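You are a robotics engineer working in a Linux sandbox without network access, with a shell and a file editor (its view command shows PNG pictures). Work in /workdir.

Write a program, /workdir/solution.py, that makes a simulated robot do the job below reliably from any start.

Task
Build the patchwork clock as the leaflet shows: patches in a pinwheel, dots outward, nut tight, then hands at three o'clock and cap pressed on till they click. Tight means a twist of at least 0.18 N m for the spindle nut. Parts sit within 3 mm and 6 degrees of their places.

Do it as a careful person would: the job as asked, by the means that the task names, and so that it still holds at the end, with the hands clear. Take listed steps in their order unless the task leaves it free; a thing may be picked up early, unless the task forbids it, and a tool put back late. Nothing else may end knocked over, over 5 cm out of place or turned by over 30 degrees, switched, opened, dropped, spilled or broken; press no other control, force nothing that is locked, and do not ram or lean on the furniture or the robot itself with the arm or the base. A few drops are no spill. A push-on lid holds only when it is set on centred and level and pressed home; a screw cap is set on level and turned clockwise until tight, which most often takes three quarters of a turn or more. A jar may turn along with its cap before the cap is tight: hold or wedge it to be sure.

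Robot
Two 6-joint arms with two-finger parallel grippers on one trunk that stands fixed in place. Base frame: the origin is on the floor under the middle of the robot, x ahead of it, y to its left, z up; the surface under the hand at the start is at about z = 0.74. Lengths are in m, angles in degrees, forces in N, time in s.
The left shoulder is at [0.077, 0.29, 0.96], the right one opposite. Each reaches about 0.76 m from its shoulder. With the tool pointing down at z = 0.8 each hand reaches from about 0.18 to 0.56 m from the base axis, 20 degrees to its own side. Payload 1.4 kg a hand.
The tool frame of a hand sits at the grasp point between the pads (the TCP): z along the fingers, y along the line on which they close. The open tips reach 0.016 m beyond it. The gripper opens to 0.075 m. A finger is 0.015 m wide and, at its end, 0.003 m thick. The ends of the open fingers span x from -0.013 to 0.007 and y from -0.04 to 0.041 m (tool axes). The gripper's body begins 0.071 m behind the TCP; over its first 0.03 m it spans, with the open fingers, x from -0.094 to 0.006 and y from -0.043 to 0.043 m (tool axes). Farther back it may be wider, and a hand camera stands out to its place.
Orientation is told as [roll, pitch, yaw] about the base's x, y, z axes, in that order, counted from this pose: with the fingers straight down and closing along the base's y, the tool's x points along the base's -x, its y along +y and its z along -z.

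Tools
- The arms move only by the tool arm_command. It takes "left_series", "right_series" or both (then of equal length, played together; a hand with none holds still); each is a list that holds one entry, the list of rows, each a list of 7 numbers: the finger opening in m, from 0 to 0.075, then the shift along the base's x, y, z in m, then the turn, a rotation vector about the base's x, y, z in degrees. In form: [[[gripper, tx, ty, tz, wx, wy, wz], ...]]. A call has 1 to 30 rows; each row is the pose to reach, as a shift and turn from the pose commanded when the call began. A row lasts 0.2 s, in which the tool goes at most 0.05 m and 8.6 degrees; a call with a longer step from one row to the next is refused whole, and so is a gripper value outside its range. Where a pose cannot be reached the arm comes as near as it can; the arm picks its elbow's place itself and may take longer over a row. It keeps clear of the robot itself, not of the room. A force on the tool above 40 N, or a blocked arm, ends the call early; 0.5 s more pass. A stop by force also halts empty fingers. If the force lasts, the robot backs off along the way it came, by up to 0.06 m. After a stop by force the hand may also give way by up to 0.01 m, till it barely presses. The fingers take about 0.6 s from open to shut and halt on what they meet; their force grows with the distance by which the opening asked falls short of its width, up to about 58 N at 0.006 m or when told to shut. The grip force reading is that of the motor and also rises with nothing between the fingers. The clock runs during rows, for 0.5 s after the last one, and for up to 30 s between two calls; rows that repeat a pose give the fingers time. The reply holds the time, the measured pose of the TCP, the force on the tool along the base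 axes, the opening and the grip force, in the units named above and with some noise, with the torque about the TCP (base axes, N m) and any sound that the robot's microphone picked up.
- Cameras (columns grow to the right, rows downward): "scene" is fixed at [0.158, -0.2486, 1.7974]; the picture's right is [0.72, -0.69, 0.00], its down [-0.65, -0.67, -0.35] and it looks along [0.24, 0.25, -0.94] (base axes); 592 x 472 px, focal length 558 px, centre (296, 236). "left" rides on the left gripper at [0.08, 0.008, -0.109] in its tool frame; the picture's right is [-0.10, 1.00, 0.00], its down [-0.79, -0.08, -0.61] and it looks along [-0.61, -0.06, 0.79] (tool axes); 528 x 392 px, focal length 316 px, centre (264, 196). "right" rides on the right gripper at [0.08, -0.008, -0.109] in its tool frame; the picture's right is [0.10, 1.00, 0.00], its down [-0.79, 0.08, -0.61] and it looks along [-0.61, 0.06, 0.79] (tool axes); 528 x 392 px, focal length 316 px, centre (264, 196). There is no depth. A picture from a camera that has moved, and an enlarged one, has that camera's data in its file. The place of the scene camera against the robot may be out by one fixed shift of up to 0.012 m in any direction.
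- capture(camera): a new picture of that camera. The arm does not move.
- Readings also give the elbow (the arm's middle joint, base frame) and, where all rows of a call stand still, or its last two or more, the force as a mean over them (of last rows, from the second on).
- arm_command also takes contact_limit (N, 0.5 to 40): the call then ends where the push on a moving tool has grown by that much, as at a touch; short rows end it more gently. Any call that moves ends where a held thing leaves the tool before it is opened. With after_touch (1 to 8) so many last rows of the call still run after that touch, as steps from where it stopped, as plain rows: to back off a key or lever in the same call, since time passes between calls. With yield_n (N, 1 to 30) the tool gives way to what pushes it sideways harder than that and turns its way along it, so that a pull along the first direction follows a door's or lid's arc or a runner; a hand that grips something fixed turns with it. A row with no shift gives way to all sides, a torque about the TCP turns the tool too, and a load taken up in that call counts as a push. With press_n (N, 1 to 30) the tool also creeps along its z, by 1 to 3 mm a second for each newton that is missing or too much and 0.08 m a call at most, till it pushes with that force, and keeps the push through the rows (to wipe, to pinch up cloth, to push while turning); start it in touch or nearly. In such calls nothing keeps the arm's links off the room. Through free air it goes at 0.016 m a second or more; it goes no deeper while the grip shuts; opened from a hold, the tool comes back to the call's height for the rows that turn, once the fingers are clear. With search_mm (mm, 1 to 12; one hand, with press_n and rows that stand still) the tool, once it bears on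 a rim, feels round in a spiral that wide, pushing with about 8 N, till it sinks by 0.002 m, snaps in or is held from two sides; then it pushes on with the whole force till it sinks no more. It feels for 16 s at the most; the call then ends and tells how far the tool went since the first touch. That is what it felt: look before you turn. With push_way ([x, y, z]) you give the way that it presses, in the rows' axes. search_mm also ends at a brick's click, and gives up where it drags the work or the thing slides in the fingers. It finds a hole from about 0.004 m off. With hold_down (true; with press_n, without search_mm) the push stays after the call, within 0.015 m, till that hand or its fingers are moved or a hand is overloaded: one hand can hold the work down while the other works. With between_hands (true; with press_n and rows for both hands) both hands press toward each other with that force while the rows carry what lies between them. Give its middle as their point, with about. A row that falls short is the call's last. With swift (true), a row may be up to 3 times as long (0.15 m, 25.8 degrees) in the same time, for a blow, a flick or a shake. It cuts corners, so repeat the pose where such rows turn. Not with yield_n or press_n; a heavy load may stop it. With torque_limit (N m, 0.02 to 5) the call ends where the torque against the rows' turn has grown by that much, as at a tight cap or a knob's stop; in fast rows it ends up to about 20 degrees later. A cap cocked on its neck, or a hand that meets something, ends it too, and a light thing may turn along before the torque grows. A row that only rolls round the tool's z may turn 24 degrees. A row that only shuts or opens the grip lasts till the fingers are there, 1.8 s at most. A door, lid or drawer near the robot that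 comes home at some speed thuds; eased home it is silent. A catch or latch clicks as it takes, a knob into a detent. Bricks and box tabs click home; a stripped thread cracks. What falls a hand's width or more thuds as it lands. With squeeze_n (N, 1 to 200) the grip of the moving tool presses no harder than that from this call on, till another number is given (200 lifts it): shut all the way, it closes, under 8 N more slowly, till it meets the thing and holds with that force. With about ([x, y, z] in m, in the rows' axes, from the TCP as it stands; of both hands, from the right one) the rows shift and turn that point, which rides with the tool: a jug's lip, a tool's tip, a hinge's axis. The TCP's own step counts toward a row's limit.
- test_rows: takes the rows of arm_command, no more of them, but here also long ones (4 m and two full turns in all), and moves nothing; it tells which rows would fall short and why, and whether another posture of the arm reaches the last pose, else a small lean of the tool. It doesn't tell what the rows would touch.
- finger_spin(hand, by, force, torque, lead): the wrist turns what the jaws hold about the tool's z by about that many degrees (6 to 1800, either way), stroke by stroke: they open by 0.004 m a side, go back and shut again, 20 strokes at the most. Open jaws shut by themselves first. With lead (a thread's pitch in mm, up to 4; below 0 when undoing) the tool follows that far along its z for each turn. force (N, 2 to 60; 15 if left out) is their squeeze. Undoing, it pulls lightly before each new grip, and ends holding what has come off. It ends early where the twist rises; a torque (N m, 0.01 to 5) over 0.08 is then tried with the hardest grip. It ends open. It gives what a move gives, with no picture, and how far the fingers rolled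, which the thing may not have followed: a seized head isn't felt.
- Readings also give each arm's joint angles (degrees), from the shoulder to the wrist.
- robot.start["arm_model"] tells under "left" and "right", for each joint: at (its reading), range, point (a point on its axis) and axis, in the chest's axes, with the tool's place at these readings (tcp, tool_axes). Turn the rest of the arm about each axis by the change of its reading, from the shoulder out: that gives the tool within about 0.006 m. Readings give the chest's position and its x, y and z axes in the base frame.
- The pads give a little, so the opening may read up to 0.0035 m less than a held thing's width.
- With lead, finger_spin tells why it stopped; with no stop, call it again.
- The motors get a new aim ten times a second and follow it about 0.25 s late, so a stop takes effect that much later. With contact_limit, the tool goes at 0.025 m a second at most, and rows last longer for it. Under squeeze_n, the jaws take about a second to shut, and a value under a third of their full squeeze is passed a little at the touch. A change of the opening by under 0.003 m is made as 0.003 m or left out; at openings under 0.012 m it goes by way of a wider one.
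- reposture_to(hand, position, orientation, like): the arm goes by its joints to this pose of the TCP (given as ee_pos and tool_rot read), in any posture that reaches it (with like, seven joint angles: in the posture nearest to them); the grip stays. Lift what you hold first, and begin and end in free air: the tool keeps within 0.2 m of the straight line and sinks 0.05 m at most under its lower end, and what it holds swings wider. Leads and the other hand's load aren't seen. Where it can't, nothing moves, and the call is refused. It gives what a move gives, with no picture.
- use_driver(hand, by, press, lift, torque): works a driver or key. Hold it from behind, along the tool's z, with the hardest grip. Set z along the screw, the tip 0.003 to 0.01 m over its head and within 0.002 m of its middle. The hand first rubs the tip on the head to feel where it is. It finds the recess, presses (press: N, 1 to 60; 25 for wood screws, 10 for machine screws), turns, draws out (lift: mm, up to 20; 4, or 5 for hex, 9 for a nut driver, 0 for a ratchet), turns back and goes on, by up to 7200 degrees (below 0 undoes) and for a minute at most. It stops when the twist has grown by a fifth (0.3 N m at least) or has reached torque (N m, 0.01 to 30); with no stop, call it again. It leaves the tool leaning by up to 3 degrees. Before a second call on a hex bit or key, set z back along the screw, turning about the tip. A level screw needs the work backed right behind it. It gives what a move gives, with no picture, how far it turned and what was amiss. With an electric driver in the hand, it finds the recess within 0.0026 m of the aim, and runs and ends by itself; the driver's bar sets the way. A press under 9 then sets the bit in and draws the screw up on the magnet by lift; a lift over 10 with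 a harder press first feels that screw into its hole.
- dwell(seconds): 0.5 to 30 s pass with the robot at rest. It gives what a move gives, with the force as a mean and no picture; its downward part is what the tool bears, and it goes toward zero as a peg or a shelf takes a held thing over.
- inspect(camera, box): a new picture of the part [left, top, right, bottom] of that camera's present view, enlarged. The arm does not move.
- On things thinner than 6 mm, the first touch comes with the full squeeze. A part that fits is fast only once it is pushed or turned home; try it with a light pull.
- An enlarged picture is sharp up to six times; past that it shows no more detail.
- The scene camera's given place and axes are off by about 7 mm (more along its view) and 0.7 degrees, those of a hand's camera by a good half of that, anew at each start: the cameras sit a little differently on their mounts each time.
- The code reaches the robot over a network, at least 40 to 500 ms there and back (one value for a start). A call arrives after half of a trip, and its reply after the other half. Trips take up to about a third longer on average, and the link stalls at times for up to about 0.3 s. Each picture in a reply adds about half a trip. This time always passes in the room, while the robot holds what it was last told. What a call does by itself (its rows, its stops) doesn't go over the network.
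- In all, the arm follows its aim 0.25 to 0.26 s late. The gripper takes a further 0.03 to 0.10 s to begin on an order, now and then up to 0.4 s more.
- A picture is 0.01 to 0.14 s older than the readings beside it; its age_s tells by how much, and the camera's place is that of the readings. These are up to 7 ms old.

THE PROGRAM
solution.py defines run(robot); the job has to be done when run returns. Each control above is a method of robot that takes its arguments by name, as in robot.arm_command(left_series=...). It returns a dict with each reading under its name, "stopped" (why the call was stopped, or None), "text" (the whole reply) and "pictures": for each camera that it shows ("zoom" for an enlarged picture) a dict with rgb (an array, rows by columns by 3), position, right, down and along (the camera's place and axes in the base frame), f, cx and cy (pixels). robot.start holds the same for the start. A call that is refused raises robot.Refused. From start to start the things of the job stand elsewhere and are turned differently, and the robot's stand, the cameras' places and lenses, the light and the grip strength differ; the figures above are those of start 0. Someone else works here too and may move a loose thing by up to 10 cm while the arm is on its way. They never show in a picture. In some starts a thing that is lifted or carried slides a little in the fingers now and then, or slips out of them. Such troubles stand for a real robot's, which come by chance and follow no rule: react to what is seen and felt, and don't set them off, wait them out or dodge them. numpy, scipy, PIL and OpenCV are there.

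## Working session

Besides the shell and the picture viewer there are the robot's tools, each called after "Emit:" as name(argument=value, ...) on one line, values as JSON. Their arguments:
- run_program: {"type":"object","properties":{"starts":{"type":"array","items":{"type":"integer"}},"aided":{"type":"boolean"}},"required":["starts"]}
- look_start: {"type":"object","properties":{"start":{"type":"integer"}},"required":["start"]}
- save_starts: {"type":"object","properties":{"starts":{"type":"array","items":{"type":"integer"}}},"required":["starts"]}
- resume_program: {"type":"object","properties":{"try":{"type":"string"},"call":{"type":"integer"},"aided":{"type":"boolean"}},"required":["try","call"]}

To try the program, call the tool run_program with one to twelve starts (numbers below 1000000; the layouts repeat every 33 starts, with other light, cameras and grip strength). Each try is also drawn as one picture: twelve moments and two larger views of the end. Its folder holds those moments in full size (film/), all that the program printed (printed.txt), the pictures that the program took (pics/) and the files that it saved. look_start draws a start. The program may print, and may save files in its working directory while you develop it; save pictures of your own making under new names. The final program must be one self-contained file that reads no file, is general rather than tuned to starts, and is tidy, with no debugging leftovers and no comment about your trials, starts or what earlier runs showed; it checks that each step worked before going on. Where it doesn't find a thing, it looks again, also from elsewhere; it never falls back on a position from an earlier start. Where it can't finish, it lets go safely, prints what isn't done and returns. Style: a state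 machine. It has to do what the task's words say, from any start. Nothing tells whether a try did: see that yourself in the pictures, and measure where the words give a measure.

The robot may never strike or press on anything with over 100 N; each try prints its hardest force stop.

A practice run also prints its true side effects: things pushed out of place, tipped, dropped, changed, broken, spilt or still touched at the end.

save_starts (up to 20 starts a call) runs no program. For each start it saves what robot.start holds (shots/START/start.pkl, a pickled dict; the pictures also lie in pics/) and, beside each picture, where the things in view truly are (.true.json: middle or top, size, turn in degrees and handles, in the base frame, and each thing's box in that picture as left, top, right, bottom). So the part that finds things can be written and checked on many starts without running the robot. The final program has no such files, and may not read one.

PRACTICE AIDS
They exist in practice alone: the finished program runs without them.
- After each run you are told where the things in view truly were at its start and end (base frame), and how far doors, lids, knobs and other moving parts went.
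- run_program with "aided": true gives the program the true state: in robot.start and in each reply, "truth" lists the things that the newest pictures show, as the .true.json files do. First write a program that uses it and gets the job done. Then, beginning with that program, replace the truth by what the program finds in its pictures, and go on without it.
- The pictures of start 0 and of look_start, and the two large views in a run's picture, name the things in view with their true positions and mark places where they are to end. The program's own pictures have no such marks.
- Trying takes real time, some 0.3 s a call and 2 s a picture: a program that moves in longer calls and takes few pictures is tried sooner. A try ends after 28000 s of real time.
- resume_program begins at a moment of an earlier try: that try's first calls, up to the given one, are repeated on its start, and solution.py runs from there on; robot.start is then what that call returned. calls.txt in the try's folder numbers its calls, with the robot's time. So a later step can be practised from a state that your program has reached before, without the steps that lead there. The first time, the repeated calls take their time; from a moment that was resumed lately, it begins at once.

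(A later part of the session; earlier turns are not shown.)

```bash
cd /workdir; cat src/e_world.py
```

```text
from d_arm import *  #DEV


# ---------------------------------------------------------------- the parts and the bench

FASTENED = ("nut", "hand", "cap")
PASSED = 1.6  # how far below a ledge a part must be seen to count as past it
POCKET_LEDGES = {"strip": [(6.0, 0.4)], "patch": [(8.4, 1.2), (6.0, 0.4)]}
PLAY = {"patch": np.array([0.5, 0.5, 0.15, 0.3, 0.3, 1.2]), "nut": np.array([0.2, 0.2, 0.4, 3, 3, 90])}


class Part:
    """A part, where it is (None while that is unknown) and how it is gripped and seated."""

    def __init__(self, kind, name, shape, seats, tips, hole=0.0, symmetry=360):
        self.kind, self.name, self.shape = kind, name, shape
        self.seats = seats          # poses in the clock's frame, any of which will do
        self.tips = tips            # height of the fingertips over its origin
        self.symmetry = symmetry    # the turn after which it looks the same; 0 if it is round
        self.on_spindle = hole > 0
        # The heights over its seat at which it can catch on the way down, each with the play it has there.
        self.ledges = [(top - seats[0][2, 3], hole - radius) for top, radius in SPINDLE_STEPS
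                       if 0 < hole - radius < (5 if top == SPINDLE_TOP else 2.5)] or POCKET_LEDGES[kind]
        self.body = shape.pieces[-1].corners
        self.hub = self.body.mean(0)
        self.foot = shape.corners[:, 2].min()
        self.T = self.seat = self.last_seen = None
        self.fastened, self.attempts, self.relays, self.failed_grasps = False, 0, 0, []

    def above(self, seat, height=None):
        """A pose on the way down to a seat; without a height, one that is clear of the spindle."""
        if height is None:
            height = SPINDLE_TOP + 16 - seat[2, 3] - self.foot
        return shifted(seat, height * Z + unit(seat[:3, 3] * (1, 1, 0)) * np.clip(height / 2 - 5, 0, 8))

    def next_ledge(self, height):
        return next((ledge for ledge in self.ledges if ledge[0] < height + PASSED), self.ledges[-1])

    def sits(self, T, seat, eye):
        """Whether a pose that is seen from a point, both in the clock's frame, is that of a seat."""
        error, sight = step_between(seat, self.turned_like(T, seat)), unit(T[:3, 3] - eye)
        error[:3] -= sight * np.clip(error[:3] @ sight, -3, 3)
        tilt = 12 if self.on_spindle else 3
        return (np.abs(error) < (1.8, 1.8, 1.2, tilt, tilt, 4.5)).all()

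    def across(self, way):
        """The direction in the part's frame that fingers which close roughly one way come to lie along."""
        if self.kind in FASTENED and abs(way[2]) < 0.8:
            return unit(way * (1, 1, 0))
        return np.sign(way) * (np.abs(way) == np.abs(way).max())

    def lose(self):
        if self.T is not None:
            self.last_seen = self.T[:3, 3]
        self.T = self.seat = None

    def resting_rotations(self, tumbled):
        if tumbled:
            leans = [rx(90), rx(180)]
            if self.symmetry == 360:
                leans += [rx(-90), rx(135), rx(-135), ry(90), ry(-90), ry(18), ry(-18), rx(18), rx(-18)]
        elif self.kind == "hand":
            leans = [rx(a) for a in (0, 40, -40, 90, -90, 180)] + [ry(20), ry(-25)]
        else:
            leans = [rx(a) for a in ((0, 43, -43) if self.kind == "strip" else (0,))]
        return [rz(yaw) @ lean for lean in leans for yaw in range(0, 360 if tumbled else self.symmetry or 1, 10)]

    def turned_like(self, T, other):
        """Of the poses that look the same as T, the one nearest to another."""
        yaw = yaw_of(inv(T) @ other)
        return T @ pose(rz(yaw - wrap(yaw, self.symmetry) if self.symmetry else yaw))

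    def upright(self, T):
        """The square and the nut are alike on both faces; a round part is taken to lean along its x."""
        if self.kind in ("square", "nut") and T[2, 2] < 0:
            T = T @ pose(rx(180), 2 * self.shape.middle)
        return T if self.symmetry else T @ pose(rz(math.atan2(T[2, 1], T[2, 0]) / DEG))


def parts_in_order():
    def seats(x, y, z, yaws):
        return [pose(rz(yaw), rz(yaw) @ (x, y, z)) for yaw in yaws]

    quarters, all_round = range(0, 360, 90), range(0, 360, 15)
    return [
        Part("square", "centre square", square_shape(), seats(0, 0, 0, quarters), 6, 5.65, 90),
        *[Part("strip", f"strip {i + 1}", strip_shape(), seats(PITCH, 0, 0, quarters), 1.5) for i in range(4)],
        *[Part("patch", f"{colour} patch", patch_shape(colour), seats(PITCH, PITCH, 0, [-90 * i]), 9.5)
          for i, colour in enumerate(("red", "teal", "yellow", "blue"))],
        Part("nut", "nut", nut_shape(), seats(0, 0, 18, all_round), 2, 5.53, 0),
        Part("hand", "hour hand", hand_shape(8.95, 3.88, 32.3, 6.37, 45.85), seats(0, 0, 29, [-90]), 1.5, 3.84),
        Part("hand", "minute hand", hand_shape(7.95, 2.85, 48, 3.9, 67.8), seats(0, 0, 39, [0]), 1.5, 2.86),
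        Part("cap", "cap", cap_shape(), seats(0, 0, 49, all_round), 1.5, 1.85, 0),
    ]


class Slab:
    """A level board or bar on which parts lie."""

    def __init__(self, T, half):
        self.T, self.half = T, np.array(half, float)
        across = [np.linspace(-half, half, int(half / 2) + 1) for half in self.half]
        self.skin = apply(T, at_height(np.array(list(itertools.product(*across))), 0))

    def level(self, points, margin):
        inside = (np.abs(apply(inv(self.T), points)[:, :2]) < self.half + margin).all(1)
        return np.where(inside, self.T[2, 3], TABLE)


class Bench:
    """What is known of the things on the table."""

    CELLS = np.mgrid[150:750:2.0, -550:600:2.0, TABLE + 6:TABLE + 7].T[0].swapaxes(0, 1)
    TAB = at_height(np.array(list(itertools.product((97, 101), (-10, -7, 7, 10)))), -7)

    def __init__(self):
        self.parts, self.clock_shape = parts_in_order(), clock_shape()
        self.clock, self.clock_lost, self.tab_votes = None, True, np.zeros(4)
        self.slabs, self.board_edges = [], np.zeros((2, *self.CELLS.shape[:2]), np.float32)

    def bodies(self, but, clock=None):
        """The shapes and poses of the known things but one; the clock may be supposed to be at another pose."""
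        clock = self.clock if clock is None else clock
        things = [(part.shape, part.T if part.seat is None else clock @ part.seat) for part in self.parts]
        return [(shape, T) for shape, T in things + [(self.clock_shape, clock)] if T is not None and shape is not but]

    def hulls(self, but, near, clock=None):
        return [hull for shape, T in self.bodies(but, clock) if norm(T[:3, 3] - near) < 150 for hull in shape.hulls(T)]

    def obstacles(self, but=None):
        return np.vstack([apply(T, shape.skin) for shape, T in self.bodies(but)] + [slab.skin for slab in self.slabs])

    def level(self, points, margin=0.0):
        return np.max([np.full(len(points), TABLE)] + [slab.level(points, margin) for slab in self.slabs], axis=0)

    def over_clock(self, point, margin=0.0):
        return np.abs(apply(inv(self.clock), point)[:2]).max() < 82 + margin

    def near_leaflet(self, points):
        """The leaflet leans back behind the parts board."""
        return (points[:, 0] > self.slabs[1].T[0, 3] + 200 + 0.25 * (points[:, 2] - TABLE)).any()

    def free_seats(self, part):
        taken = [other.seat for other in self.parts if other.seat is not None and other.kind == part.kind == "strip"]
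        return [seat for seat in part.seats if all(norm(seat[:3, 3] - T[:3, 3]) > 10 for T in taken)]

    def seat_near(self, part):
        """The free seat in which a part may be sitting already, if any."""
        T = inv(self.clock) @ part.T
        if part.fastened or part.kind not in FASTENED:
            return next((seat for seat in self.free_seats(part) if norm((seat - T)[:3, 3]) < 8), None)
        return None

    def threaded(self, part, T):
        """Whether the spindle goes through the part at a pose."""
        x, y, z = apply(inv(self.clock), T[:3, 3])
        return part.on_spindle and math.hypot(x, y) < 7 and z < SPINDLE_TOP - 1

    # The clock

    def clock_fit(self, view, clock, slack):
        """Fits the clock near a pose; the patches and the nut that sit on it count within their play."""
        T, seated = inv(view.camera) @ clock, [part for part in self.parts if part.seat is not None]
        things = [(self.clock_shape, np.eye(4), np.zeros(6))]
        things += [(part.shape, part.seat, PLAY[part.kind]) for part in seated if part.kind in PLAY]
        views = [view.behind(self.hulls(shape, clock[:3, 3], clock)) for shape, _, _ in things]
        for reach in (slack, 2)[:len(things)]:
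            fits = [Fit(seen, shape, T @ seat, reach, (reach, 2)) for seen, (shape, seat, _) in zip(views, things)]
            shown = [(fit, play) for fit, (_, _, play) in zip(fits, things) if fit.share_seen > 0.05]
            T = fused(T, [(fit, play) for fit, play in shown if fit.score > 0.5])
        show("clock", *fits)  #DEV
        fits[0].T, fits[0].score = T, np.median([fit.score for fit, _ in shown] or 0)
        return fits[0]

    def adopt_clock(self, fits):
        fit = max((fit for fit in fits if fit.score > 0.55), key=by_score, default=None)
        if fit:
            self.clock, self.clock_lost = levelled(fit.in_room), False
        return fit

    def track_clock(self, view, slack=5.0):
        """Looks for the clock near where it is thought to be."""
        return self.adopt_clock([self.clock_fit(view, self.clock, slack)])

    def find_clock(self, view):
        """Looks for the clock anywhere in a view; it is taken to have turned as little as can be."""
        yaw = 0 if self.clock is None else yaw_of(self.clock)
        return self.adopt_clock(self.clock_fit(view, T @ pose(rz(90 * round(wrap(yaw - yaw_of(T)) / 90))), 4)
                                for T in clock_guesses(view))

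    def note_tab(self, fit):
        for quarter in range(4):
            points = apply(fit.in_room @ pose(rz(90 * quarter)), self.TAB)
            self.tab_votes[quarter] += (fit.view.shows(points) * (fit.view.colour_at("red", points) - 0.4)).mean()

    # The boards

    def note_boards(self, view):
        cells = self.CELLS.reshape(-1, 3)
        image = sample(view.image, view.project(apply(inv(view.camera), self.CELLS))) + 10
        rays = unit(apply(inv(view.camera), cells))
        clock = self.clock_shape.pieces[-1].moved(inv(view.camera) @ self.clock)
        seen = (view.shows(cells) & np.isinf(clock.entry(rays, 3))).reshape(image.shape[:2])
        seen = cv2.erode(seen.astype(np.uint8), np.ones((5, 5), np.uint8))
        self.board_edges += edge_field(np.log(image[..., 0]) - 0.7 * np.log(image[..., 2]), seen, 0.02), seen

    def map_boards(self):
        """The patch board lies left of the clock; the parts board, with a bar along its near side, right of it."""
        field = cv2.GaussianBlur(self.board_edges[0] / (self.board_edges[1] + 0.5), (0, 0), 0.8)
        middles, self.slabs = self.CELLS[80:-80, 80:-80], []
        for half, side in ((100, 1), (115, -1)):
            found = []
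            for yaw in range(-20, 21):
                outline = rectangle(half, half) @ rz(yaw)[:2, :2].T / 2 + 80
                drawn = cv2.fillConvexPoly(np.zeros((161, 161), np.float32),
                                           np.rint(outline[:, ::-1] * 8).astype(np.int32), 1, shift=3)
                match = cv2.matchTemplate(field, drawn, cv2.TM_CCORR)
                match *= (middles[..., 1] - self.clock[1, 3]) * side > 80
                found.append((match.max(), yaw, tuple(middles.reshape(-1, 3)[match.argmax()])))
            _, yaw, middle = max(found)
            self.slabs.append(Slab(pose(rz(yaw), middle), (half, half)))
            note("board", max(found)[0], yaw, np.array(middle))  #DEV
        self.slabs.append(Slab(self.slabs[1].T @ pose(p=(-95, 0, 7)), (11, 101)))

    # The loose parts

    def scan(self, arm, wanted=None):
        """Checks the things that an arm's camera shows, and looks there for the missing ones."""
        view = arm.look()
        eye = view.camera[:3, 3]
        if view.shows(apply(self.clock, RIM_DOTS)).sum() >= 4 and angle(eye - self.clock[:3, 3], Z) < 62:
            if not self.track_clock(view):
                self.find_clock(view)
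        for part in self.parts:
            if part.T is not None and view.shows(apply(part.T, part.shape.corners)).all():
                behind = view.behind(self.hulls(part.shape, part.T[:3, 3]))
                fit = followed(behind, part.shape, part.T, 12)
                if fit.score < 0.4 and fit.share_seen > 0.8 and angle(eye - part.T[:3, 3], Z) < 65:
                    note("lost", part.name, fit.score)  #DEV
                    part.lose()
        for colour in dict.fromkeys(part.shape.colour for part in self.missing()):
            tumbled = wanted is not None and wanted.shape.colour == colour
            area = np.prod(np.ptp(self.missing(colour)[0].shape.corners, axis=0)[:2])
            places = spots(view, colour, TABLE + 14, 0.07 * area, 2.5 * area)
            for place in [place for place in places if on_bench(place) and not self.explained(view, place, colour)][:6]:
                raised = eye + (place - eye) * (CLOCK_FLOOR + 22 - eye[2]) / (place[2] - eye[2])
                for spot in [raised] * int(self.over_clock(raised, 10)) + [place]:
                    if self.missing(colour) and not self.explained(view, spot, colour):
                        self.identify(arm, spot, self.missing(colour), tumbled)
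        show("scan", view=view)  #DEV
        return view

    def close_look(self, arm, part, T, slack, spread=(4, 4)):
        """Fits a part near a pose in an enlarged picture."""
        view = arm.zoom(apply(T, part.shape.corners), 6 + slack).behind(self.hulls(part.shape, T[:3, 3]))
        fit = followed(view, part.shape, T, slack, spread)
        if fit.score < 0.55 or slack > 2:
            fit = polished(fit)
        show(part.name, fit)  #DEV
        return fit

    def recheck_round(self, arm, part, sighted):
        """Maps a part and its neighbours anew; the shift that they have in common is the arm's own error."""
        seen = {part: sighted}
        for other in self.parts:
            if other is not part and other.T is not None:
                T = shifted(other.T, (sighted - part.T)[:3, 3])
                corners = apply(T, other.shape.corners)
                if norm(corners - sighted[:3, 3], axis=1).min() < 60 and arm.shows(corners).mean() > 0.7:
                    fit = self.close_look(arm, other, T, 5)
                    if fit.score > 0.55:
                        seen[other] = other.turned_like(fit.in_room, T)
                    elif fit.score < 0.3 and fit.share_seen > 0.7:
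                        note("lost near", other.name, fit.score)  #DEV
                        other.lose()
        drift = np.median([(T - each.T)[:3, 3] for each, T in seen.items()], axis=0)
        for each, T in seen.items():
            each.T = self.rested(each, shifted(T, -drift))

    def missing(self, colour=None):
        return [part for part in self.parts if part.T is part.seat is None and colour in (None, part.shape.colour)]

    def explained(self, view, place, colour):
        """Whether a spot of colour belongs to a thing that is known already."""
        hulls = [Hull(apply(T, shape.corners)) for shape, T in self.bodies(self.clock_shape)
                 if shape.colour == colour or not self.over_clock(T[:3, 3])]
        hulls += self.clock_shape.hulls(self.clock)[:1]
        into_camera = inv(view.camera)
        ray = unit(apply(into_camera, place))[None]
        return np.isfinite(first_hit([hull.moved(into_camera) for hull in hulls], ray, 2))[0]

    def identify(self, arm, place, candidates, tumbled):
        """Takes a close look at a place and records the candidate that lies there, if any."""
        view = arm.zoom(place[None], 0.75 * max(part.shape.span for part in candidates) + 6)
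        found = []
        for part in {part.shape.span: part for part in reversed(candidates)}.values():
            behind = view.behind(self.hulls(part.shape, place))
            for lean in {False, tumbled}:
                starts = guesses(view, part.shape, place, part.resting_rotations(lean))
                fits = [Fit(behind, part.shape, T, 3) for T in starts[:8 if lean or part.kind == "hand" else 3]]
                fit = max(fits, key=by_score)
                if fit.score > 0.3:
                    fit = polished(fit)
                    height = apply(fit.in_room, part.shape.corners)[:, 2].min() - TABLE
                    highest = 62 + 25 * self.threaded(part, fit.in_room) if self.over_clock(fit.in_room[:3, 3], 10) else 22
                    edge_on = part.kind == "nut" and abs(unit(fit.T[:3, 3]) @ fit.T[:3, 2]) < 0.2
                    note("identify", part.name, lean, fit.score, fit.share_seen, height, fit.in_room[:3, 3], tilt_of(fit.in_room))  #DEV
                    if fit.share_seen > 0.7 and -14 < height < highest and not edge_on:
                        found.append((fit.score - 0.05 * lean, fit, part))
        score, fit, part = max(found, key=lambda entry: entry[0], default=(0, None, None))
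        show("identify " + candidates[0].name, *[fit] if fit else [], view=view)  #DEV
        if score > 0.5:
            part.T = self.rested(part, part.upright(fit.in_room))

    def rested(self, part, T):
        """A seen pose, moved up or down until the part rests on what is under it."""
        if tilt_of(T) < (10 if part.kind == "cap" else 4):
            T = pose(turn_onto(T[:3, 2], Z) @ T[:3, :3], T[:3, 3])
        if not self.slabs or self.over_clock(T[:3, 3], 10):
            return T
        points = apply(T, part.shape.skin)
        rises = [(self.level(points, margin) - points[:, 2]).max() for margin in (-5, 5)]
        return shifted(T, Z * np.clip(np.clip(0, *rises), -7, 14))
```

```bash
cd /workdir; cat src/d_arm.py
```

```text
from c_vision import *  #DEV


# ---------------------------------------------------------------- the arms

LOWEST = np.array([-120, -80, 24, -85, -85, -115])
HIGHEST = np.array([120, 112, 168, 85, 85, 115])
# The lead that keeps a joint sliding, and the least one-row pulse that moves it; forward, then backward.
FRICTION = np.array([[0.55, 1.6, 0.85, 1.4, 1.3, 0.9], [0.55, 2.0, 1.2, 1.35, 1.3, 0.95]])
BREAKAWAY = np.array([[0.9, 2.5, 1.3, 1.4, 1.6, 1.1], [0.9, 3.1, 1.5, 1.3, 1.6, 1.1]])
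PULSE_GAIN = np.array([0.55, 0.85, 0.85, 0.45, 0.5, 0.55])
STIFFNESS = np.array([80, 80, 80, 10, 10, 10]) * DEG
WIDE_OPEN = 75.0


class Trouble(Exception):
    """A step did not work."""


class Stopped(Trouble):
    """A move was ended early by what the arm felt."""


def linkage(side, q):
    """A point on each joint's axis, the axes, and the tool's pose."""
    R1 = rz(q[0])
    R2 = R1 @ ry(q[1])
    R3 = R2 @ ry(q[2] - 90)
    R4 = R3 @ ry(q[3] - 90)
    R5 = R4 @ rx(q[4])
    R = R5 @ rz(q[5]) @ DOWN
    points = np.cumsum([(60, 300 * side, 960), R1[:, 0] * 20, R2[:, 2] * 264, R3 @ (245, 0, 60),
                        R4[:, 2] * -74, (0, 0, 0), R @ (44, 0, 166.3)], axis=0)
    return points[:6], np.array([Z, R1[:, 1], R1[:, 1], R1[:, 1], R4[:, 0], R5[:, 2]]), pose(R, points[6])


def forward(side, q):
    return linkage(side, q)[2]


def inverse(side, T):
    """The joint angles that give a pose of the tool, or None if it is too far away."""
    upper, fore = 264, math.hypot(245, 60)
    wrist = T[:3, 3] - T[:3, :3] @ (44, 0, 166.3) - (60, 300 * side, 960)
    swing = math.atan2(wrist[1], wrist[0]) / DEG
    M = rz(-swing) @ T[:3, :3] @ DOWN
    pitch = math.atan2(M[0, 2], M[2, 2])
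    out, up = math.hypot(*wrist[:2]) + 74 * math.sin(pitch) - 20, wrist[2] + 74 * math.cos(pitch)
    bend = (out ** 2 + up ** 2 - upper ** 2 - fore ** 2) / (2 * upper * fore)
    if abs(bend) > 1:
        return None
    bend = math.acos(bend)
    shoulder = math.atan2(out, up) - math.atan2(fore * math.sin(bend), upper + fore * math.cos(bend))
    elbow = bend + math.atan2(60, 245)
    return np.array([swing * DEG, shoulder, elbow, pitch + math.pi - shoulder - elbow,
                     math.atan2(-M[1, 2], math.hypot(M[1, 0], M[1, 1])), math.atan2(M[1, 0], M[1, 1])]) / DEG


def jacobian(side, q, point):
    points, axes, _ = linkage(side, q)
    return np.c_[np.cross(axes, point - points) * DEG, axes].T


def camera_pose(picture):
    u, _, v = np.linalg.svd(np.array([picture["right"], picture["down"], picture["along"]]).T)
    return pose(u @ v, np.array(picture["position"]) * 1000)


class Arm:
    """One arm, steered joint by joint so that each joint's friction can be allowed for."""

    def __init__(self, robot, name):
        self.robot, self.name, self.side = robot, name, 1 if name == "left" else -1
        self.friction, self.breakaway = FRICTION.copy(), BREAKAWAY.copy()
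        self.offsets, self.boost, self.opening, self.clicked = np.zeros(6), np.zeros(6), WIDE_OPEN, False
        self._read(robot.start)
        self.aim, self.first_picture = self.q, robot.start["pictures"][name]
        self.mount = inv(self.tool) @ camera_pose(self.first_picture)
        self.rest = inverse(self.side, pose(DOWN, (250, 400 * self.side, 970)))

    def _read(self, reply):
        def reading(key):
            return np.array(reply[f"{self.name}_{key}"], float)

        roll, pitch, yaw = reading("tool_rot")
        T = pose(rz(yaw) @ ry(pitch) @ rx(roll) @ DOWN, reading("ee_pos") * 1000)
        q = (np.delete(reading("joint angles"), 2) - (0, 0, 0, 0, 90, 0)) * (-self.side, 1, 1, 1, self.side, self.side)
        J = jacobian(self.side, q, T[:3, 3])
        self.q = q + np.linalg.solve(J.T @ J + 4 * np.eye(6), J.T @ step_between(forward(self.side, q), T))
        self.width, self.twist = 1000 * float(reading("grip_width")), reading("ft_torque")[2]
        self.force, self.torque = reading("ft_force"), reading("ft_torque")  #DEV
        self.clicked |= any(sound in str(reply.get("heard")) for sound in ("snap", "click"))
        heard(self, reply)  #DEV

    @property
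    def tool(self):
        return self.tool_at(self.q)

    @property
    def camera(self):
        return self.tool @ self.mount

    def tool_at(self, q):
        return forward(self.side, q + self.offsets)

    def joints_for(self, T):
        q = inverse(self.side, T)
        if q is None or (q - self.offsets < LOWEST).any() or (q - self.offsets > HIGHEST).any():
            return None
        return q - self.offsets

    def jacobian(self, point):
        return jacobian(self.side, self.q + self.offsets, point)

    def lead_for(self, point, force, q):
        """How far the joints' aims must lead at some angles to push a point down with a force."""
        return -force / 1000 / DEG * jacobian(self.side, q + self.offsets, point)[2] / STIFFNESS

    def drag(self, direction):
        return np.where(direction > 0, *self.friction) * np.clip(direction / 0.03, -1, 1)

    def synchronise(self):
        """Aims the arm at where it stands, so that the aim is known."""
        T = forward(self.side, self.q)
        R = T[:3, :3] @ DOWN
        angles = [math.atan2(R[2, 1], R[2, 2]) / DEG, -math.asin(R[2, 0]) / DEG, math.atan2(R[1, 0], R[0, 0]) / DEG]
        self.aim = self.q
        self._read(self.robot.reposture_to(hand=self.name, position=(T[:3, 3] / 1000).tolist(), orientation=angles))

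    def spaced(self, start, targets, pace=44.0, turn_pace=7.8):
        """The targets, with rows put between them so that none is too long."""
        rows = []
        for target in targets:
            step = np.abs(target - start).max() / 15
            for q in (start, target):
                speed = jacobian(self.side, q, forward(self.side, q)[:3, 3]) @ (target - start)
                step = max(step, norm(speed[:3]) / pace, norm(speed[3:]) / turn_pace)
            rows += list(np.linspace(start, target, int(step) + 2)[1:])
            start = target
        return rows

    def play(self, aims, **options):
        """Aims the joints at each of the given angles in turn, a row each."""
        aims = self.spaced(self.aim, np.clip(aims, LOWEST - 3, HIGHEST + 3))
        while aims:
            start, rows = forward(self.side, self.aim), []
            while aims and len(rows) < 30 and not (rows and norm(rows[-1][4:]) > 165):
                self.aim = aims.pop(0)
                step = step_between(start, forward(self.side, self.aim))
                rows.append([self.opening / 1000, *(step[:3] / 1000).tolist(), *step[3:].tolist()])
            reply = self.robot.arm_command(**{f"{self.name}_series": [rows]}, **options)
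            self._read(reply)
            if reply["stopped"] or "out of reach" in reply["text"]:
                self.synchronise()
                aims = self.spaced(self.aim, aims)
            if reply["stopped"]:
                raise Stopped(f"the {self.name} arm was stopped: {reply['stopped']}")

    def sinking(self, point):
        """How a point that rides with the tool moves for each millimetre that the shoulder alone lowers it."""
        way = self.jacobian(point)[:3, 1]
        return way / -way[2]

    def sink(self, point, depth, force):
        """Lowers a point from the shoulder by a depth, pushes with a force and eases off; tells how far it sank."""
        before, shoulder, rate = self.q, np.eye(6)[1], self.jacobian(point)[2]
        start, lead = before + self.drag(shoulder), self.lead_for(point, force, before)
        end = start - shoulder * depth / rate[1]
        self.play([*np.linspace(start, end, 3), *np.linspace(end, end + lead, 4 + int(force / 6))[1:], end + lead])
        note("  sank", depth, force, self.q - before, self.jacobian(point)[:3] @ (self.q - before), self.force)  #DEV
        self.play([self.q])
        return rate @ (before - self.q)

    def circling(self, point, step, count):
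        """Joint angles that take the tool clockwise round and down a thread through a point, as far as it can go."""
        path, tool = [], shifted(self.tool, -point)
        for turned in step * np.arange(1, count + 1):
            q = self.joints_for(pose(rz(-turned), point - Z * THREAD_LEAD * turned / 360) @ tool)
            if q is None or (q < LOWEST + 4).any():
                break
            path.append(q)
        return path

    def bear_along(self, path, point, force, **options):
        """Moves through joint angles while pushing a point down; the push stays."""
        steps = np.diff(path, axis=0, prepend=[self.q])
        aims = [q + self.drag(step) + self.lead_for(point, force, q) for q, step in zip(path, steps)]
        self.play(aims + aims[-1:], **options)

    def glide(self, targets, pace=30.0, free=True):
        """Moves through joint targets with a lead against friction, which moves in free air refine."""
        path = np.array(self.spaced(self.q, targets, pace, 6.5))
        steps = np.diff(path, axis=0, prepend=[self.q])
        aims = [q + self.drag(step) for q, step in zip(path, steps)]
        q0 = self.q  #DEV
        self.play([self.q + 0.7 * self.drag(steps[0])] + aims + [aims[-1], path[-1]])
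        moved("glide", self, q0, path, self.friction.copy(), free)  #DEV
        if free:
            for joint in np.flatnonzero(np.abs(steps[-3:].sum(0)) * (np.abs(steps[-1]) > 0.1) > 1):
                way = int(steps[-1, joint] < 0)
                self.friction[way, joint] += 0.25 * np.clip((path[-1] - self.q)[joint] * (1 - 2 * way), -0.6, 0.6)
            self.friction = np.clip(self.friction, 0.4 * FRICTION, 1.8 * FRICTION)

    def line_to(self, T, pace=12.0, free=True):
        start = self.tool
        step = step_between(start, T)
        shares = np.linspace(0, 1, int(max(norm(step[:3]) / pace, norm(step[3:]) / 6)) + 2)[1:]
        path = [inverse(self.side, stepped(start, step * share)) for share in shares]
        if any(q is None for q in path):
            raise Trouble("a straight move is out of reach")
        self.glide([q - self.offsets for q in path], pace * 1.2, free)

    def nudge(self, change, free=True):
        """Moves joints by less than their dead bands, with a pulse of one row."""
        start, sign = self.q, np.sign(change) * (np.abs(change) > 0.025)
        boost = np.maximum(self.boost * sign, 0) * (not free)
        pulse = np.where(sign > 0, *self.breakaway) + boost + np.abs(change) / PULSE_GAIN
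        self.play([start, start + sign * pulse, start + change])
        self.boost = sign * np.minimum(boost + 0.3, 1.2) * ((self.q - start) * sign < 0.3 * np.abs(change))
        moved("nudge", self, start, change, self.breakaway.copy(), free)  #DEV
        if free:
            for joint in np.flatnonzero(sign):
                short = (start + change - self.q)[joint] * sign[joint] / PULSE_GAIN[joint]
                self.breakaway[int(sign[joint] < 0), joint] += 0.5 * np.clip(short, -0.6, 0.6)
            self.breakaway = np.clip(self.breakaway, 0.5 * BREAKAWAY, 1.9 * BREAKAWAY)

    def correct(self, point, error, tolerance, free=True):
        """Moves a point that rides with the tool by a small step, with the finest joints that will do."""
        if norm(error[:3]) > 10 or norm(error[3:]) > 5:
            self.line_to(stepped(pose(p=point), error) @ shifted(self.tool, -point), 8, free)
            return
        J, wanted = self.jacobian(point) / tolerance[:, None], error / tolerance
        for joints in ([3, 4], [3, 4, 5], [0, 3, 4, 5], [1, 3, 4], [1, 3, 4, 5], [0, 1, 3, 4, 5], list(range(6))):
            change, A = np.zeros(6), J[:, joints]
            change[joints] = np.linalg.solve(A.T @ A + 0.01 * np.eye(len(joints)), A.T @ wanted)
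            if np.abs(J @ change - wanted).max() < 0.85:
                break
        if np.abs(change).max() > 1.5:
            self.glide([self.q + change], 8, free)
        else:
            self.nudge(change, free)

    def open_to(self, opening):
        self.opening = min(opening, WIDE_OPEN)
        self.play([self.q] * 3)

    def grip(self, squeeze):
        self.opening, self.clicked = 0.0, False
        self.play([self.q] * 7, squeeze_n=squeeze)

    def _view(self, picture):
        return View(picture, self.camera, gripper_hulls(self.width, inv(self.mount)))

    def shows(self, points):
        return self._view(self.first_picture).shows(points)

    def look(self):
        return self._view(self.robot.capture(camera=self.name)["pictures"][self.name])

    def zoom(self, points, margin):
        """An enlarged picture that holds some points of the room and a margin round them."""
        full, points = self.first_picture, apply(inv(self.camera), points)
        centre = np.array([full["cx"], full["cy"]])
        pixels = full["f"] * points[:, :2] / np.maximum(points[:, 2:], 1) + centre
        half = np.ptp(pixels, axis=0) / 2 + margin * full["f"] / max(points[:, 2].mean(), 1)
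        half = centre * np.clip((half / centre).max(), 1 / 6, 1)
        middle = np.clip((pixels.min(0) + pixels.max(0)) / 2, half, 2 * centre - half)
        box = [round(value) for value in (*(middle - half), *(middle + half))]
        return self._view(self.robot.inspect(camera=self.name, box=box)["pictures"]["zoom"])


def fit_offsets(arms, sightings):
    """Sets the joint offsets and camera tilts with which all sightings of the clock agree; gives the misfit."""
    tips = pose(p=15 * Z)

    def settings(x, arm):
        own = x[4:].reshape(2, 9)[arms.index(arm)]
        return own[:6], tips @ pose(turn(own[6:])) @ inv(tips) @ arm.mount

    def residuals(x):
        clock, rows = pose(rz(x[3]), x[:3] + CLOCK_FLOOR * Z), []
        for arm, q, T in sightings:
            offsets, mount = settings(x, arm)
            rows += list(step_between(clock, forward(arm.side, q + offsets) @ mount @ T) * (1, 1, 1, 4, 4, 4))
        return np.r_[rows, x[2] / 0.3, x[4:] / np.tile([2] * 6 + [0.4] * 3, 2)]

    if any(sum(seen is arm for seen, _, _ in sightings) < 2 for arm in arms):
        raise Trouble("too few views of the clock")
    arm, q, T = sightings[0]
    first = arm.tool_at(q) @ arm.mount @ T
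    result = least_squares(residuals, np.r_[first[:2, 3], 0, yaw_of(first), np.zeros(18)], loss="soft_l1", f_scale=2)
    for arm in arms:
        arm.offsets, arm.mount = settings(result.x, arm)
    note("offsets", result.x, result.fun[:6 * len(sightings)].reshape(-1, 6).std(0))  #DEV
    return np.abs(result.fun[:6 * len(sightings)]).max()
```

```bash
cd /workdir; cat src/f_plan.py
```

```text
from e_world import *  #DEV


# ---------------------------------------------------------------- planning

HOVER = 32.0
STROKE_HOVER = 16.0
RELAY_COST = 3.0
PITCHES = (-42, -30, -20, -10, 0, 6, 12, 18, 24, 30, 36, 42)
TUMBLED = 52.0
TRUNK_FRONT, TRUNK_TOP = 165.0, 960.0
FINGER_Z, FINGER_REAR, FINGER_THICKNESS = np.array(FINGER_SECTIONS)[::-1].T


def gripper_corners(opening):
    half = [(x, opening / 2 + y, z) for z, rear, thick in FINGER_SECTIONS
            for x in (rear, FINGER_FRONT) for y in (0, thick)]
    half = np.array(half + [(6, 48, -57), (-94, 48, -57), (99, 32, -94), (113, 32, -114)])
    return np.r_[half, half * (1, -1, 1)]


def clearance(T, narrowest, widest, points):
    """How far the gripper stays from some points while its fingers move between two openings."""
    x, y, z = apply(inv(T), points).T
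    y = np.abs(y)
    finger = np.max([x - FINGER_FRONT, 0.75 * (np.interp(z, FINGER_Z, FINGER_REAR) - x), narrowest / 2 - y,
                     y - widest / 2 - np.interp(z, FINGER_Z, FINGER_THICKNESS), z - FINGER_Z[-1]], axis=0)
    palm = np.max([np.abs(x + 44) - 53, y - 51, z + 54], axis=0)
    camera = np.max([np.abs(x - 56) - 60, y - 36, z + 88], axis=0)
    return np.min([finger, palm, camera], initial=50)


OUTER_CORNERS = gripper_corners(50)


def strain(arm, T, fine=False):
    """The cost of a tool pose for its nearness to the joints' limits and the trunk; fine work needs a bent elbow."""
    q = arm.joints_for(T)
    if q is None or T[1, 3] * arm.side < -230:
        return math.inf
    cost = 2.5 * np.exp(-np.minimum(q - LOWEST, HIGHEST - q) / (5, 5, 8, 4, 5, 5)).sum()
    cost += fine * 1.8 * math.exp((38 - q[2]) / 9)
    if T[0, 3] < 380:
        corners = apply(forward(arm.side, q), OUTER_CORNERS)
        gap = np.maximum(corners[:, 0] - TRUNK_FRONT, corners[:, 2] - TRUNK_TOP).min()
        cost += 4 * math.exp(-gap / 10) if gap > -10 else math.inf
    return cost


def grasp_pose(part, azimuth, pitch, along=0.0):
    """The tool in the part's frame; the azimuth is the way that the camera faces."""
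    R = ry(-pitch) @ DOWN
    lowest = min((R @ (x, 0, FINGER_Z[-1]))[2] for x in (FINGER_FRONT, FINGER_REAR[-1]))
    pad = R @ (0.5 + max(pitch, 0) / 12, 0, 12)
    return pose(rz(azimuth)) @ pose(R, (along - pad[0], 0, part.tips - lowest))


def width_across(part, grasp):
    return np.ptp(part.body @ grasp[:3, 1])


@dataclass
class Choice:
    """An arm, a pose (its meaning is the planner's), the opening that has room there, and a cost."""
    cost: float = math.inf
    arm: Arm = None
    T: np.ndarray = None
    opening: float = WIDE_OPEN


def cheapest(choices):
    return min([Choice(), *choices], key=lambda choice: choice.cost)


class Planner:
    """Weighs the ways to take one part and to put it somewhere."""

    def __init__(self, bench, arms, part):
        self.bench, self.arms, self.part = bench, arms, part
        self.points = bench.obstacles(part.shape)
        self._near = {}

    def room(self, T, width, rise):
        """The cost of a tool pose and of the way to it for their nearness to things, and the best opening."""
        key = tuple(np.rint(T[:2, 3] / 40))
        if key not in self._near:
            self._near[key] = self.points[norm(self.points[:, :2] - np.multiply(key, 40), axis=1) < 140]
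        points, found = self._near[key], []
        corners = apply(T, gripper_corners(width + 10))
        if corners[:, 2].min() < TABLE - 0.5 or self.bench.near_leaflet(corners):
            return math.inf, 0
        points = points[points[:, 2] > corners[:, 2].min() - 0.5]
        for spare, penalty in ((8, 0), (5, 0.3), (3, 1.0)):
            opening = min(width + 2 * spare, WIDE_OPEN)
            gap = min(clearance(shifted(T, rise * share), width, opening, points) for share in (0, 0.35))
            found.append((penalty + 4 * math.exp(-gap / 1.5) if gap > -1.5 else math.inf, opening))
            if gap > 4:
                break
        return min(found)

    def grasps(self, any_way=False):
        """Grasps with their costs; any_way adds those that are only fit for moving the part about."""
        part = self.part
        azimuths = {"square": range(0, 360, 90), "patch": range(0, 360, 90),
                    "strip": range(0, 360, 90 if any_way else 180),
                    "hand": (0, 12, -12, 25, -25, 180, 168, 192, 155, 205)}.get(part.kind, range(0, 360, 15))
        for azimuth, pitch in itertools.product(azimuths, PITCHES):
            for along in (0, -10) if part.kind in ("strip", "patch") and not any_way else (0,):
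                grasp = grasp_pose(part, azimuth, pitch, along)
                yield ((pitch - 6) / 26) ** 2 if any_way else self.unfitness(grasp) - along / 25, grasp

    def unfitness(self, grasp):
        """The cost of seating a part with a grasp that gives the camera a poor view of it."""
        pitch = math.atan2(-grasp[2, 0], -grasp[2, 2]) / DEG
        askew = abs(math.asin(np.clip(grasp[0, 1], -1, 1))) / DEG
        if self.part.kind == "strip" and askew > 30:
            return math.inf
        return ((pitch - 6) / 14) ** 2 + (self.part.kind == "hand") * (askew / 35) ** 2

    def taking(self, arm, T, grasp):
        """The best way to close on the part at a pose; the choice's pose is the tool's in the part's frame."""
        tool, width, found = T @ grasp, width_across(self.part, grasp), []
        slope = math.asin(tool[2, 1]) / DEG
        pivot = pose(p=apply(tool, 12 * Z))
        for roll, lift in [(0, 0)] if tilt_of(T) < 1 else itertools.product((0, slope / 2, slope), (0, 2.5)):
            rolled = pivot @ pose(turn(unit(np.cross(Z, tool[:3, 1])) * roll), lift * Z) @ inv(pivot) @ tool
            rise = way_out(rolled)
            cost = (roll / 12) ** 2 + lift / 4 + (angle(rolled[:3, 2], -Z) / 50) ** 2 + strain(arm, rolled, True)
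            if cost < math.inf and strain(arm, shifted(rolled, rise)) < math.inf:
                crowding, opening = self.room(rolled, width + 9 * abs(roll) * DEG, rise)
                found.append(Choice(cost + crowding, arm, inv(T) @ rolled, opening))
        return cheapest(found)

    def seating(self, arm, grasp):
        """The best seat for the part when it is held so; the choice's pose is the seat."""
        width, found = width_across(self.part, grasp), []
        for seat in self.bench.free_seats(self.part):
            tool = self.bench.clock @ seat @ grasp
            cost = strain(arm, self.bench.clock @ self.part.above(seat) @ grasp)
            if cost < math.inf:
                found.append((max(cost, strain(arm, tool, True)), seat, tool))
        best = Choice()
        for cost, seat, tool in sorted(found, key=lambda entry: entry[0]):
            if cost + 0.05 < best.cost:
                crowding, opening = self.room(tool, width, 30 * Z)
                best = cheapest([best, Choice(cost + crowding, arm, seat, opening)])
        return best

    @cached_property
    def seatable(self):
        """Each arm and grasp with which the part could be seated, with its cost."""
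        found, known = [], {}
        for arm, (cost, grasp) in itertools.product(self.arms, self.grasps()):
            key = (arm.name, round(grasp[2, 0], 3)) if self.part.symmetry < 360 else len(known)
            if key not in known:
                known[key] = self.seating(arm, grasp).cost
            found.append((cost + known[key], arm, grasp))
        return sorted((entry for entry in found if entry[0] < math.inf), key=lambda entry: entry[0])

    def direct(self, T, limit=math.inf):
        """The best way to take the part from a pose straight to its seat."""
        best = Choice()
        for cost, arm, grasp in self.seatable:
            if cost + 0.1 < min(best.cost, limit):
                choice = self.taking(arm, T, grasp)
                best = cheapest([best, replace(choice, cost=choice.cost + cost + self.shunned(arm, grasp))])
        return best

    def shunned(self, arm, grasp):
        return sum(1.5 for name, failed in self.part.failed_grasps
                   if name == arm.name and norm(step_between(failed, grasp)[3:]) < 20)

    @cached_property
    def free_places(self):
        """Level places with room round them, those that are easiest for both arms first."""
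        cells = np.array(list(itertools.product(range(280, 500, 20), range(-200, 320, 20), [TABLE])), float)
        things = self.points[self.points[:, 2] > TABLE + 6.5]
        gaps = cKDTree(things[:, :2]).query(cells[:, :2])[0] - norm(self.part.shape.corners[:, :2], axis=1).max()
        levels = np.array([self.bench.level(cells, margin) for margin in (-28, 28)])
        cells[:, 2] = levels[0]
        costs = np.hypot(cells[:, 0] - 60, np.abs(cells[:, 1]) + 300) / 40 + 6 * np.exp(-gaps / 20)
        places = []
        for i in np.argsort(costs):
            if gaps[i] > 10 and levels[0, i] == levels[1, i] and not self.bench.over_clock(cells[i]):
                if len(places) < 3 and all(norm(cells[i] - place) > 65 for place in places):
                    places.append(cells[i])
        return places

    @cached_property
    def stages(self):
        """Poses on the table from which the part could go straight to its seat, with the cost of that."""
        poses = [pose(rz(yaw), place - self.part.foot * Z) for place in self.free_places
                 for yaw in range(0, self.part.symmetry or 1, 30)]
        found = [(self.direct(T).cost, T) for T in poses]
        return sorted(((cost, T @ pose(rz(yaw))) for cost, T in found if cost < math.inf
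                       for yaw in range(0, 360, self.part.symmetry or 30)), key=lambda entry: entry[0])

    def staging(self, arm, grasp):
        """The best place to set the part down when it is held so; the choice's pose is the part's."""
        best, lowest = Choice(), apply(grasp, gripper_corners(width_across(self.part, grasp) + 10))[:, 2].min()
        for cost, T in self.stages:
            tool = T @ grasp
            tool[2, 3] += max(0, TABLE + 1 - T[2, 3] - lowest)
            cost += strain(arm, tool)
            if cost + 0.1 < best.cost and strain(arm, shifted(tool, way_out(tool))) < math.inf:
                crowding, opening = self.room(tool, width_across(self.part, grasp), way_out(tool))
                best = cheapest([best, Choice(cost + crowding, arm, T, opening)])
        return best

    def righting(self, arm, grasp):
        """The best way to let go of the part so that it falls toward upright; the choice's pose is the part's."""
        width, leans = width_across(self.part, grasp), []
        load, gripper = apply(inv(grasp), self.part.shape.corners), gripper_corners(width + 12)
        for pitch, roll in itertools.product(range(-48, 49, 8), range(-56, 57, 8)):
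            R = ry(-pitch) @ rx(roll) @ DOWN
            fall = max(0, (load @ R[2]).min() - (gripper @ R[2]).min() + 1)
            tilt = tilt_of(self.part.upright(pose(R) @ inv(grasp)))
            leans.append((tilt / 8 + fall / 3 + abs(pitch) / 100, R, fall - (load @ R[2]).min()))
        best = Choice()
        for cost, R, height in sorted(leans, key=lambda entry: entry[0])[:40]:
            for place, yaw in itertools.product(self.free_places, range(0, 360, 30)) if cost + 0.5 < best.cost else ():
                tool = pose(rz(yaw) @ R, place + height * Z - rz(yaw) @ R @ load.mean(0) * (1, 1, 0))
                effort = strain(arm, tool) + strain(arm, shifted(tool, way_out(tool)))
                if cost + effort < best.cost:
                    crowding, opening = self.room(tool, width, way_out(tool))
                    best = cheapest([best, Choice(cost + effort + crowding, arm, tool @ inv(grasp), opening)])
        return best

    def tumbled_grasp(self):
        """The grasp with which a part that lies on its side or back can be turned farthest toward upright."""
        part, found = self.part, []
        up = max((sign * axis for axis in (X, Y, Z) for sign in (1, -1)), key=lambda axis: part.T[2, :3] @ axis)
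        depth = np.ptp(part.body @ up) / 2
        lying = pose(turn_onto(Z, up), part.hub - up * (min(depth - 2, 6) + part.tips))
        for arm, azimuth, pitch in itertools.product(self.arms, range(0, 360, 90), (-42, -25, 0, 15, 30, 42)):
            grasp = lying @ grasp_pose(part, azimuth, pitch)
            choice = Choice() if part.kind == "hand" and abs(grasp[0, 1]) > 0.5 else self.taking(arm, part.T, grasp)
            if choice.arm:
                choice.cost += self.righting(arm, grasp).cost + self.shunned(arm, grasp)
                found.append(choice)
        return cheapest(found)

    def first_grasp(self):
        """The grasp that begins the best way to the seat, straight or by a stage on the table."""
        if tilt_of(self.part.T) > TUMBLED:
            return self.tumbled_grasp()
        if self.bench.threaded(self.part, self.part.T):
            return self.direct(self.part.T)
        best = self.direct(self.part.T)
        if self.seatable and best.cost > self.seatable[0][0] + RELAY_COST * (1 + self.part.relays):
            takings = []
            for arm, (cost, grasp) in itertools.product(self.arms, self.grasps(True)):
                choice = self.taking(arm, self.part.T, grasp)
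                cost += choice.cost + self.shunned(arm, grasp) + RELAY_COST * (1 + self.part.relays)
                takings.append((replace(choice, cost=cost), grasp))
            for choice, grasp in sorted(takings, key=lambda entry: entry[0].cost):
                if self.stages and choice.cost + self.stages[0][0] + 0.2 < best.cost:
                    best = cheapest([best, replace(choice, cost=choice.cost + self.staging(choice.arm, grasp).cost)])
        return best


def longest_stroke(arm, nut, place):
    """The grasp from which an arm turns the nut at a place farthest; the choice's pose is in the room's axes."""
    found = []
    for pitch in (14, 20, 26, 32):
        grasps = [grasp_pose(nut, heading(arm, place) + swing, pitch) for swing in range(-130, 131, 5)]
        angles = [arm.joints_for(shifted(grasp, place + STROKE_HOVER * Z)) for grasp in grasps]
        usable = [q is not None and (np.minimum(q - LOWEST, HIGHEST - q) > 6).all() for q in angles]
        for end in np.flatnonzero(usable):
            length = len(list(itertools.takewhile(bool, usable[end::-1])))
            cost = pitch / 2 - length + 4 * strain(arm, shifted(grasps[end], place), True)
            found.append(Choice(cost, arm, grasps[end], 50))
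    return cheapest(found)


def heading(arm, point):
    return math.atan2(point[1] - 300 * arm.side, point[0] - 60) / DEG


def way_out(tool):
    """The step from a grasp to the pose from which it is approached."""
    return HOVER * unit(Z - 2 * tool[:3, 2])


def viewpoint(arm, target, distance, swing=0.0, roll=0.0, pitch=0.0):
    """Joint angles at which an arm's camera sees a point above its fingertips, leaning out as far as it must."""
    sight = arm.mount[:3, :3] @ unit(np.array([0, -0.25, 1]))
    for ease, lean in itertools.product((1, 0.6, 0), (0, 6, -6, 12, -12, 18, -20, 24, 30, 36)):
        R = rz(heading(arm, target) + ease * swing) @ ry(-pitch - lean) @ rx(ease * roll) @ DOWN
        T = pose(R, target - R @ (arm.mount[:3, 3] + distance * sight))
        T[2, 3] = max(T[2, 3], CLOCK_FLOOR + SPINDLE_TOP + 55)
        q = arm.joints_for(T)
        if q is not None and T[1, 3] * arm.side > -180 and 200 < T[0, 3] < 570 and strain(arm, T) < 4:
            return q
    return None
```

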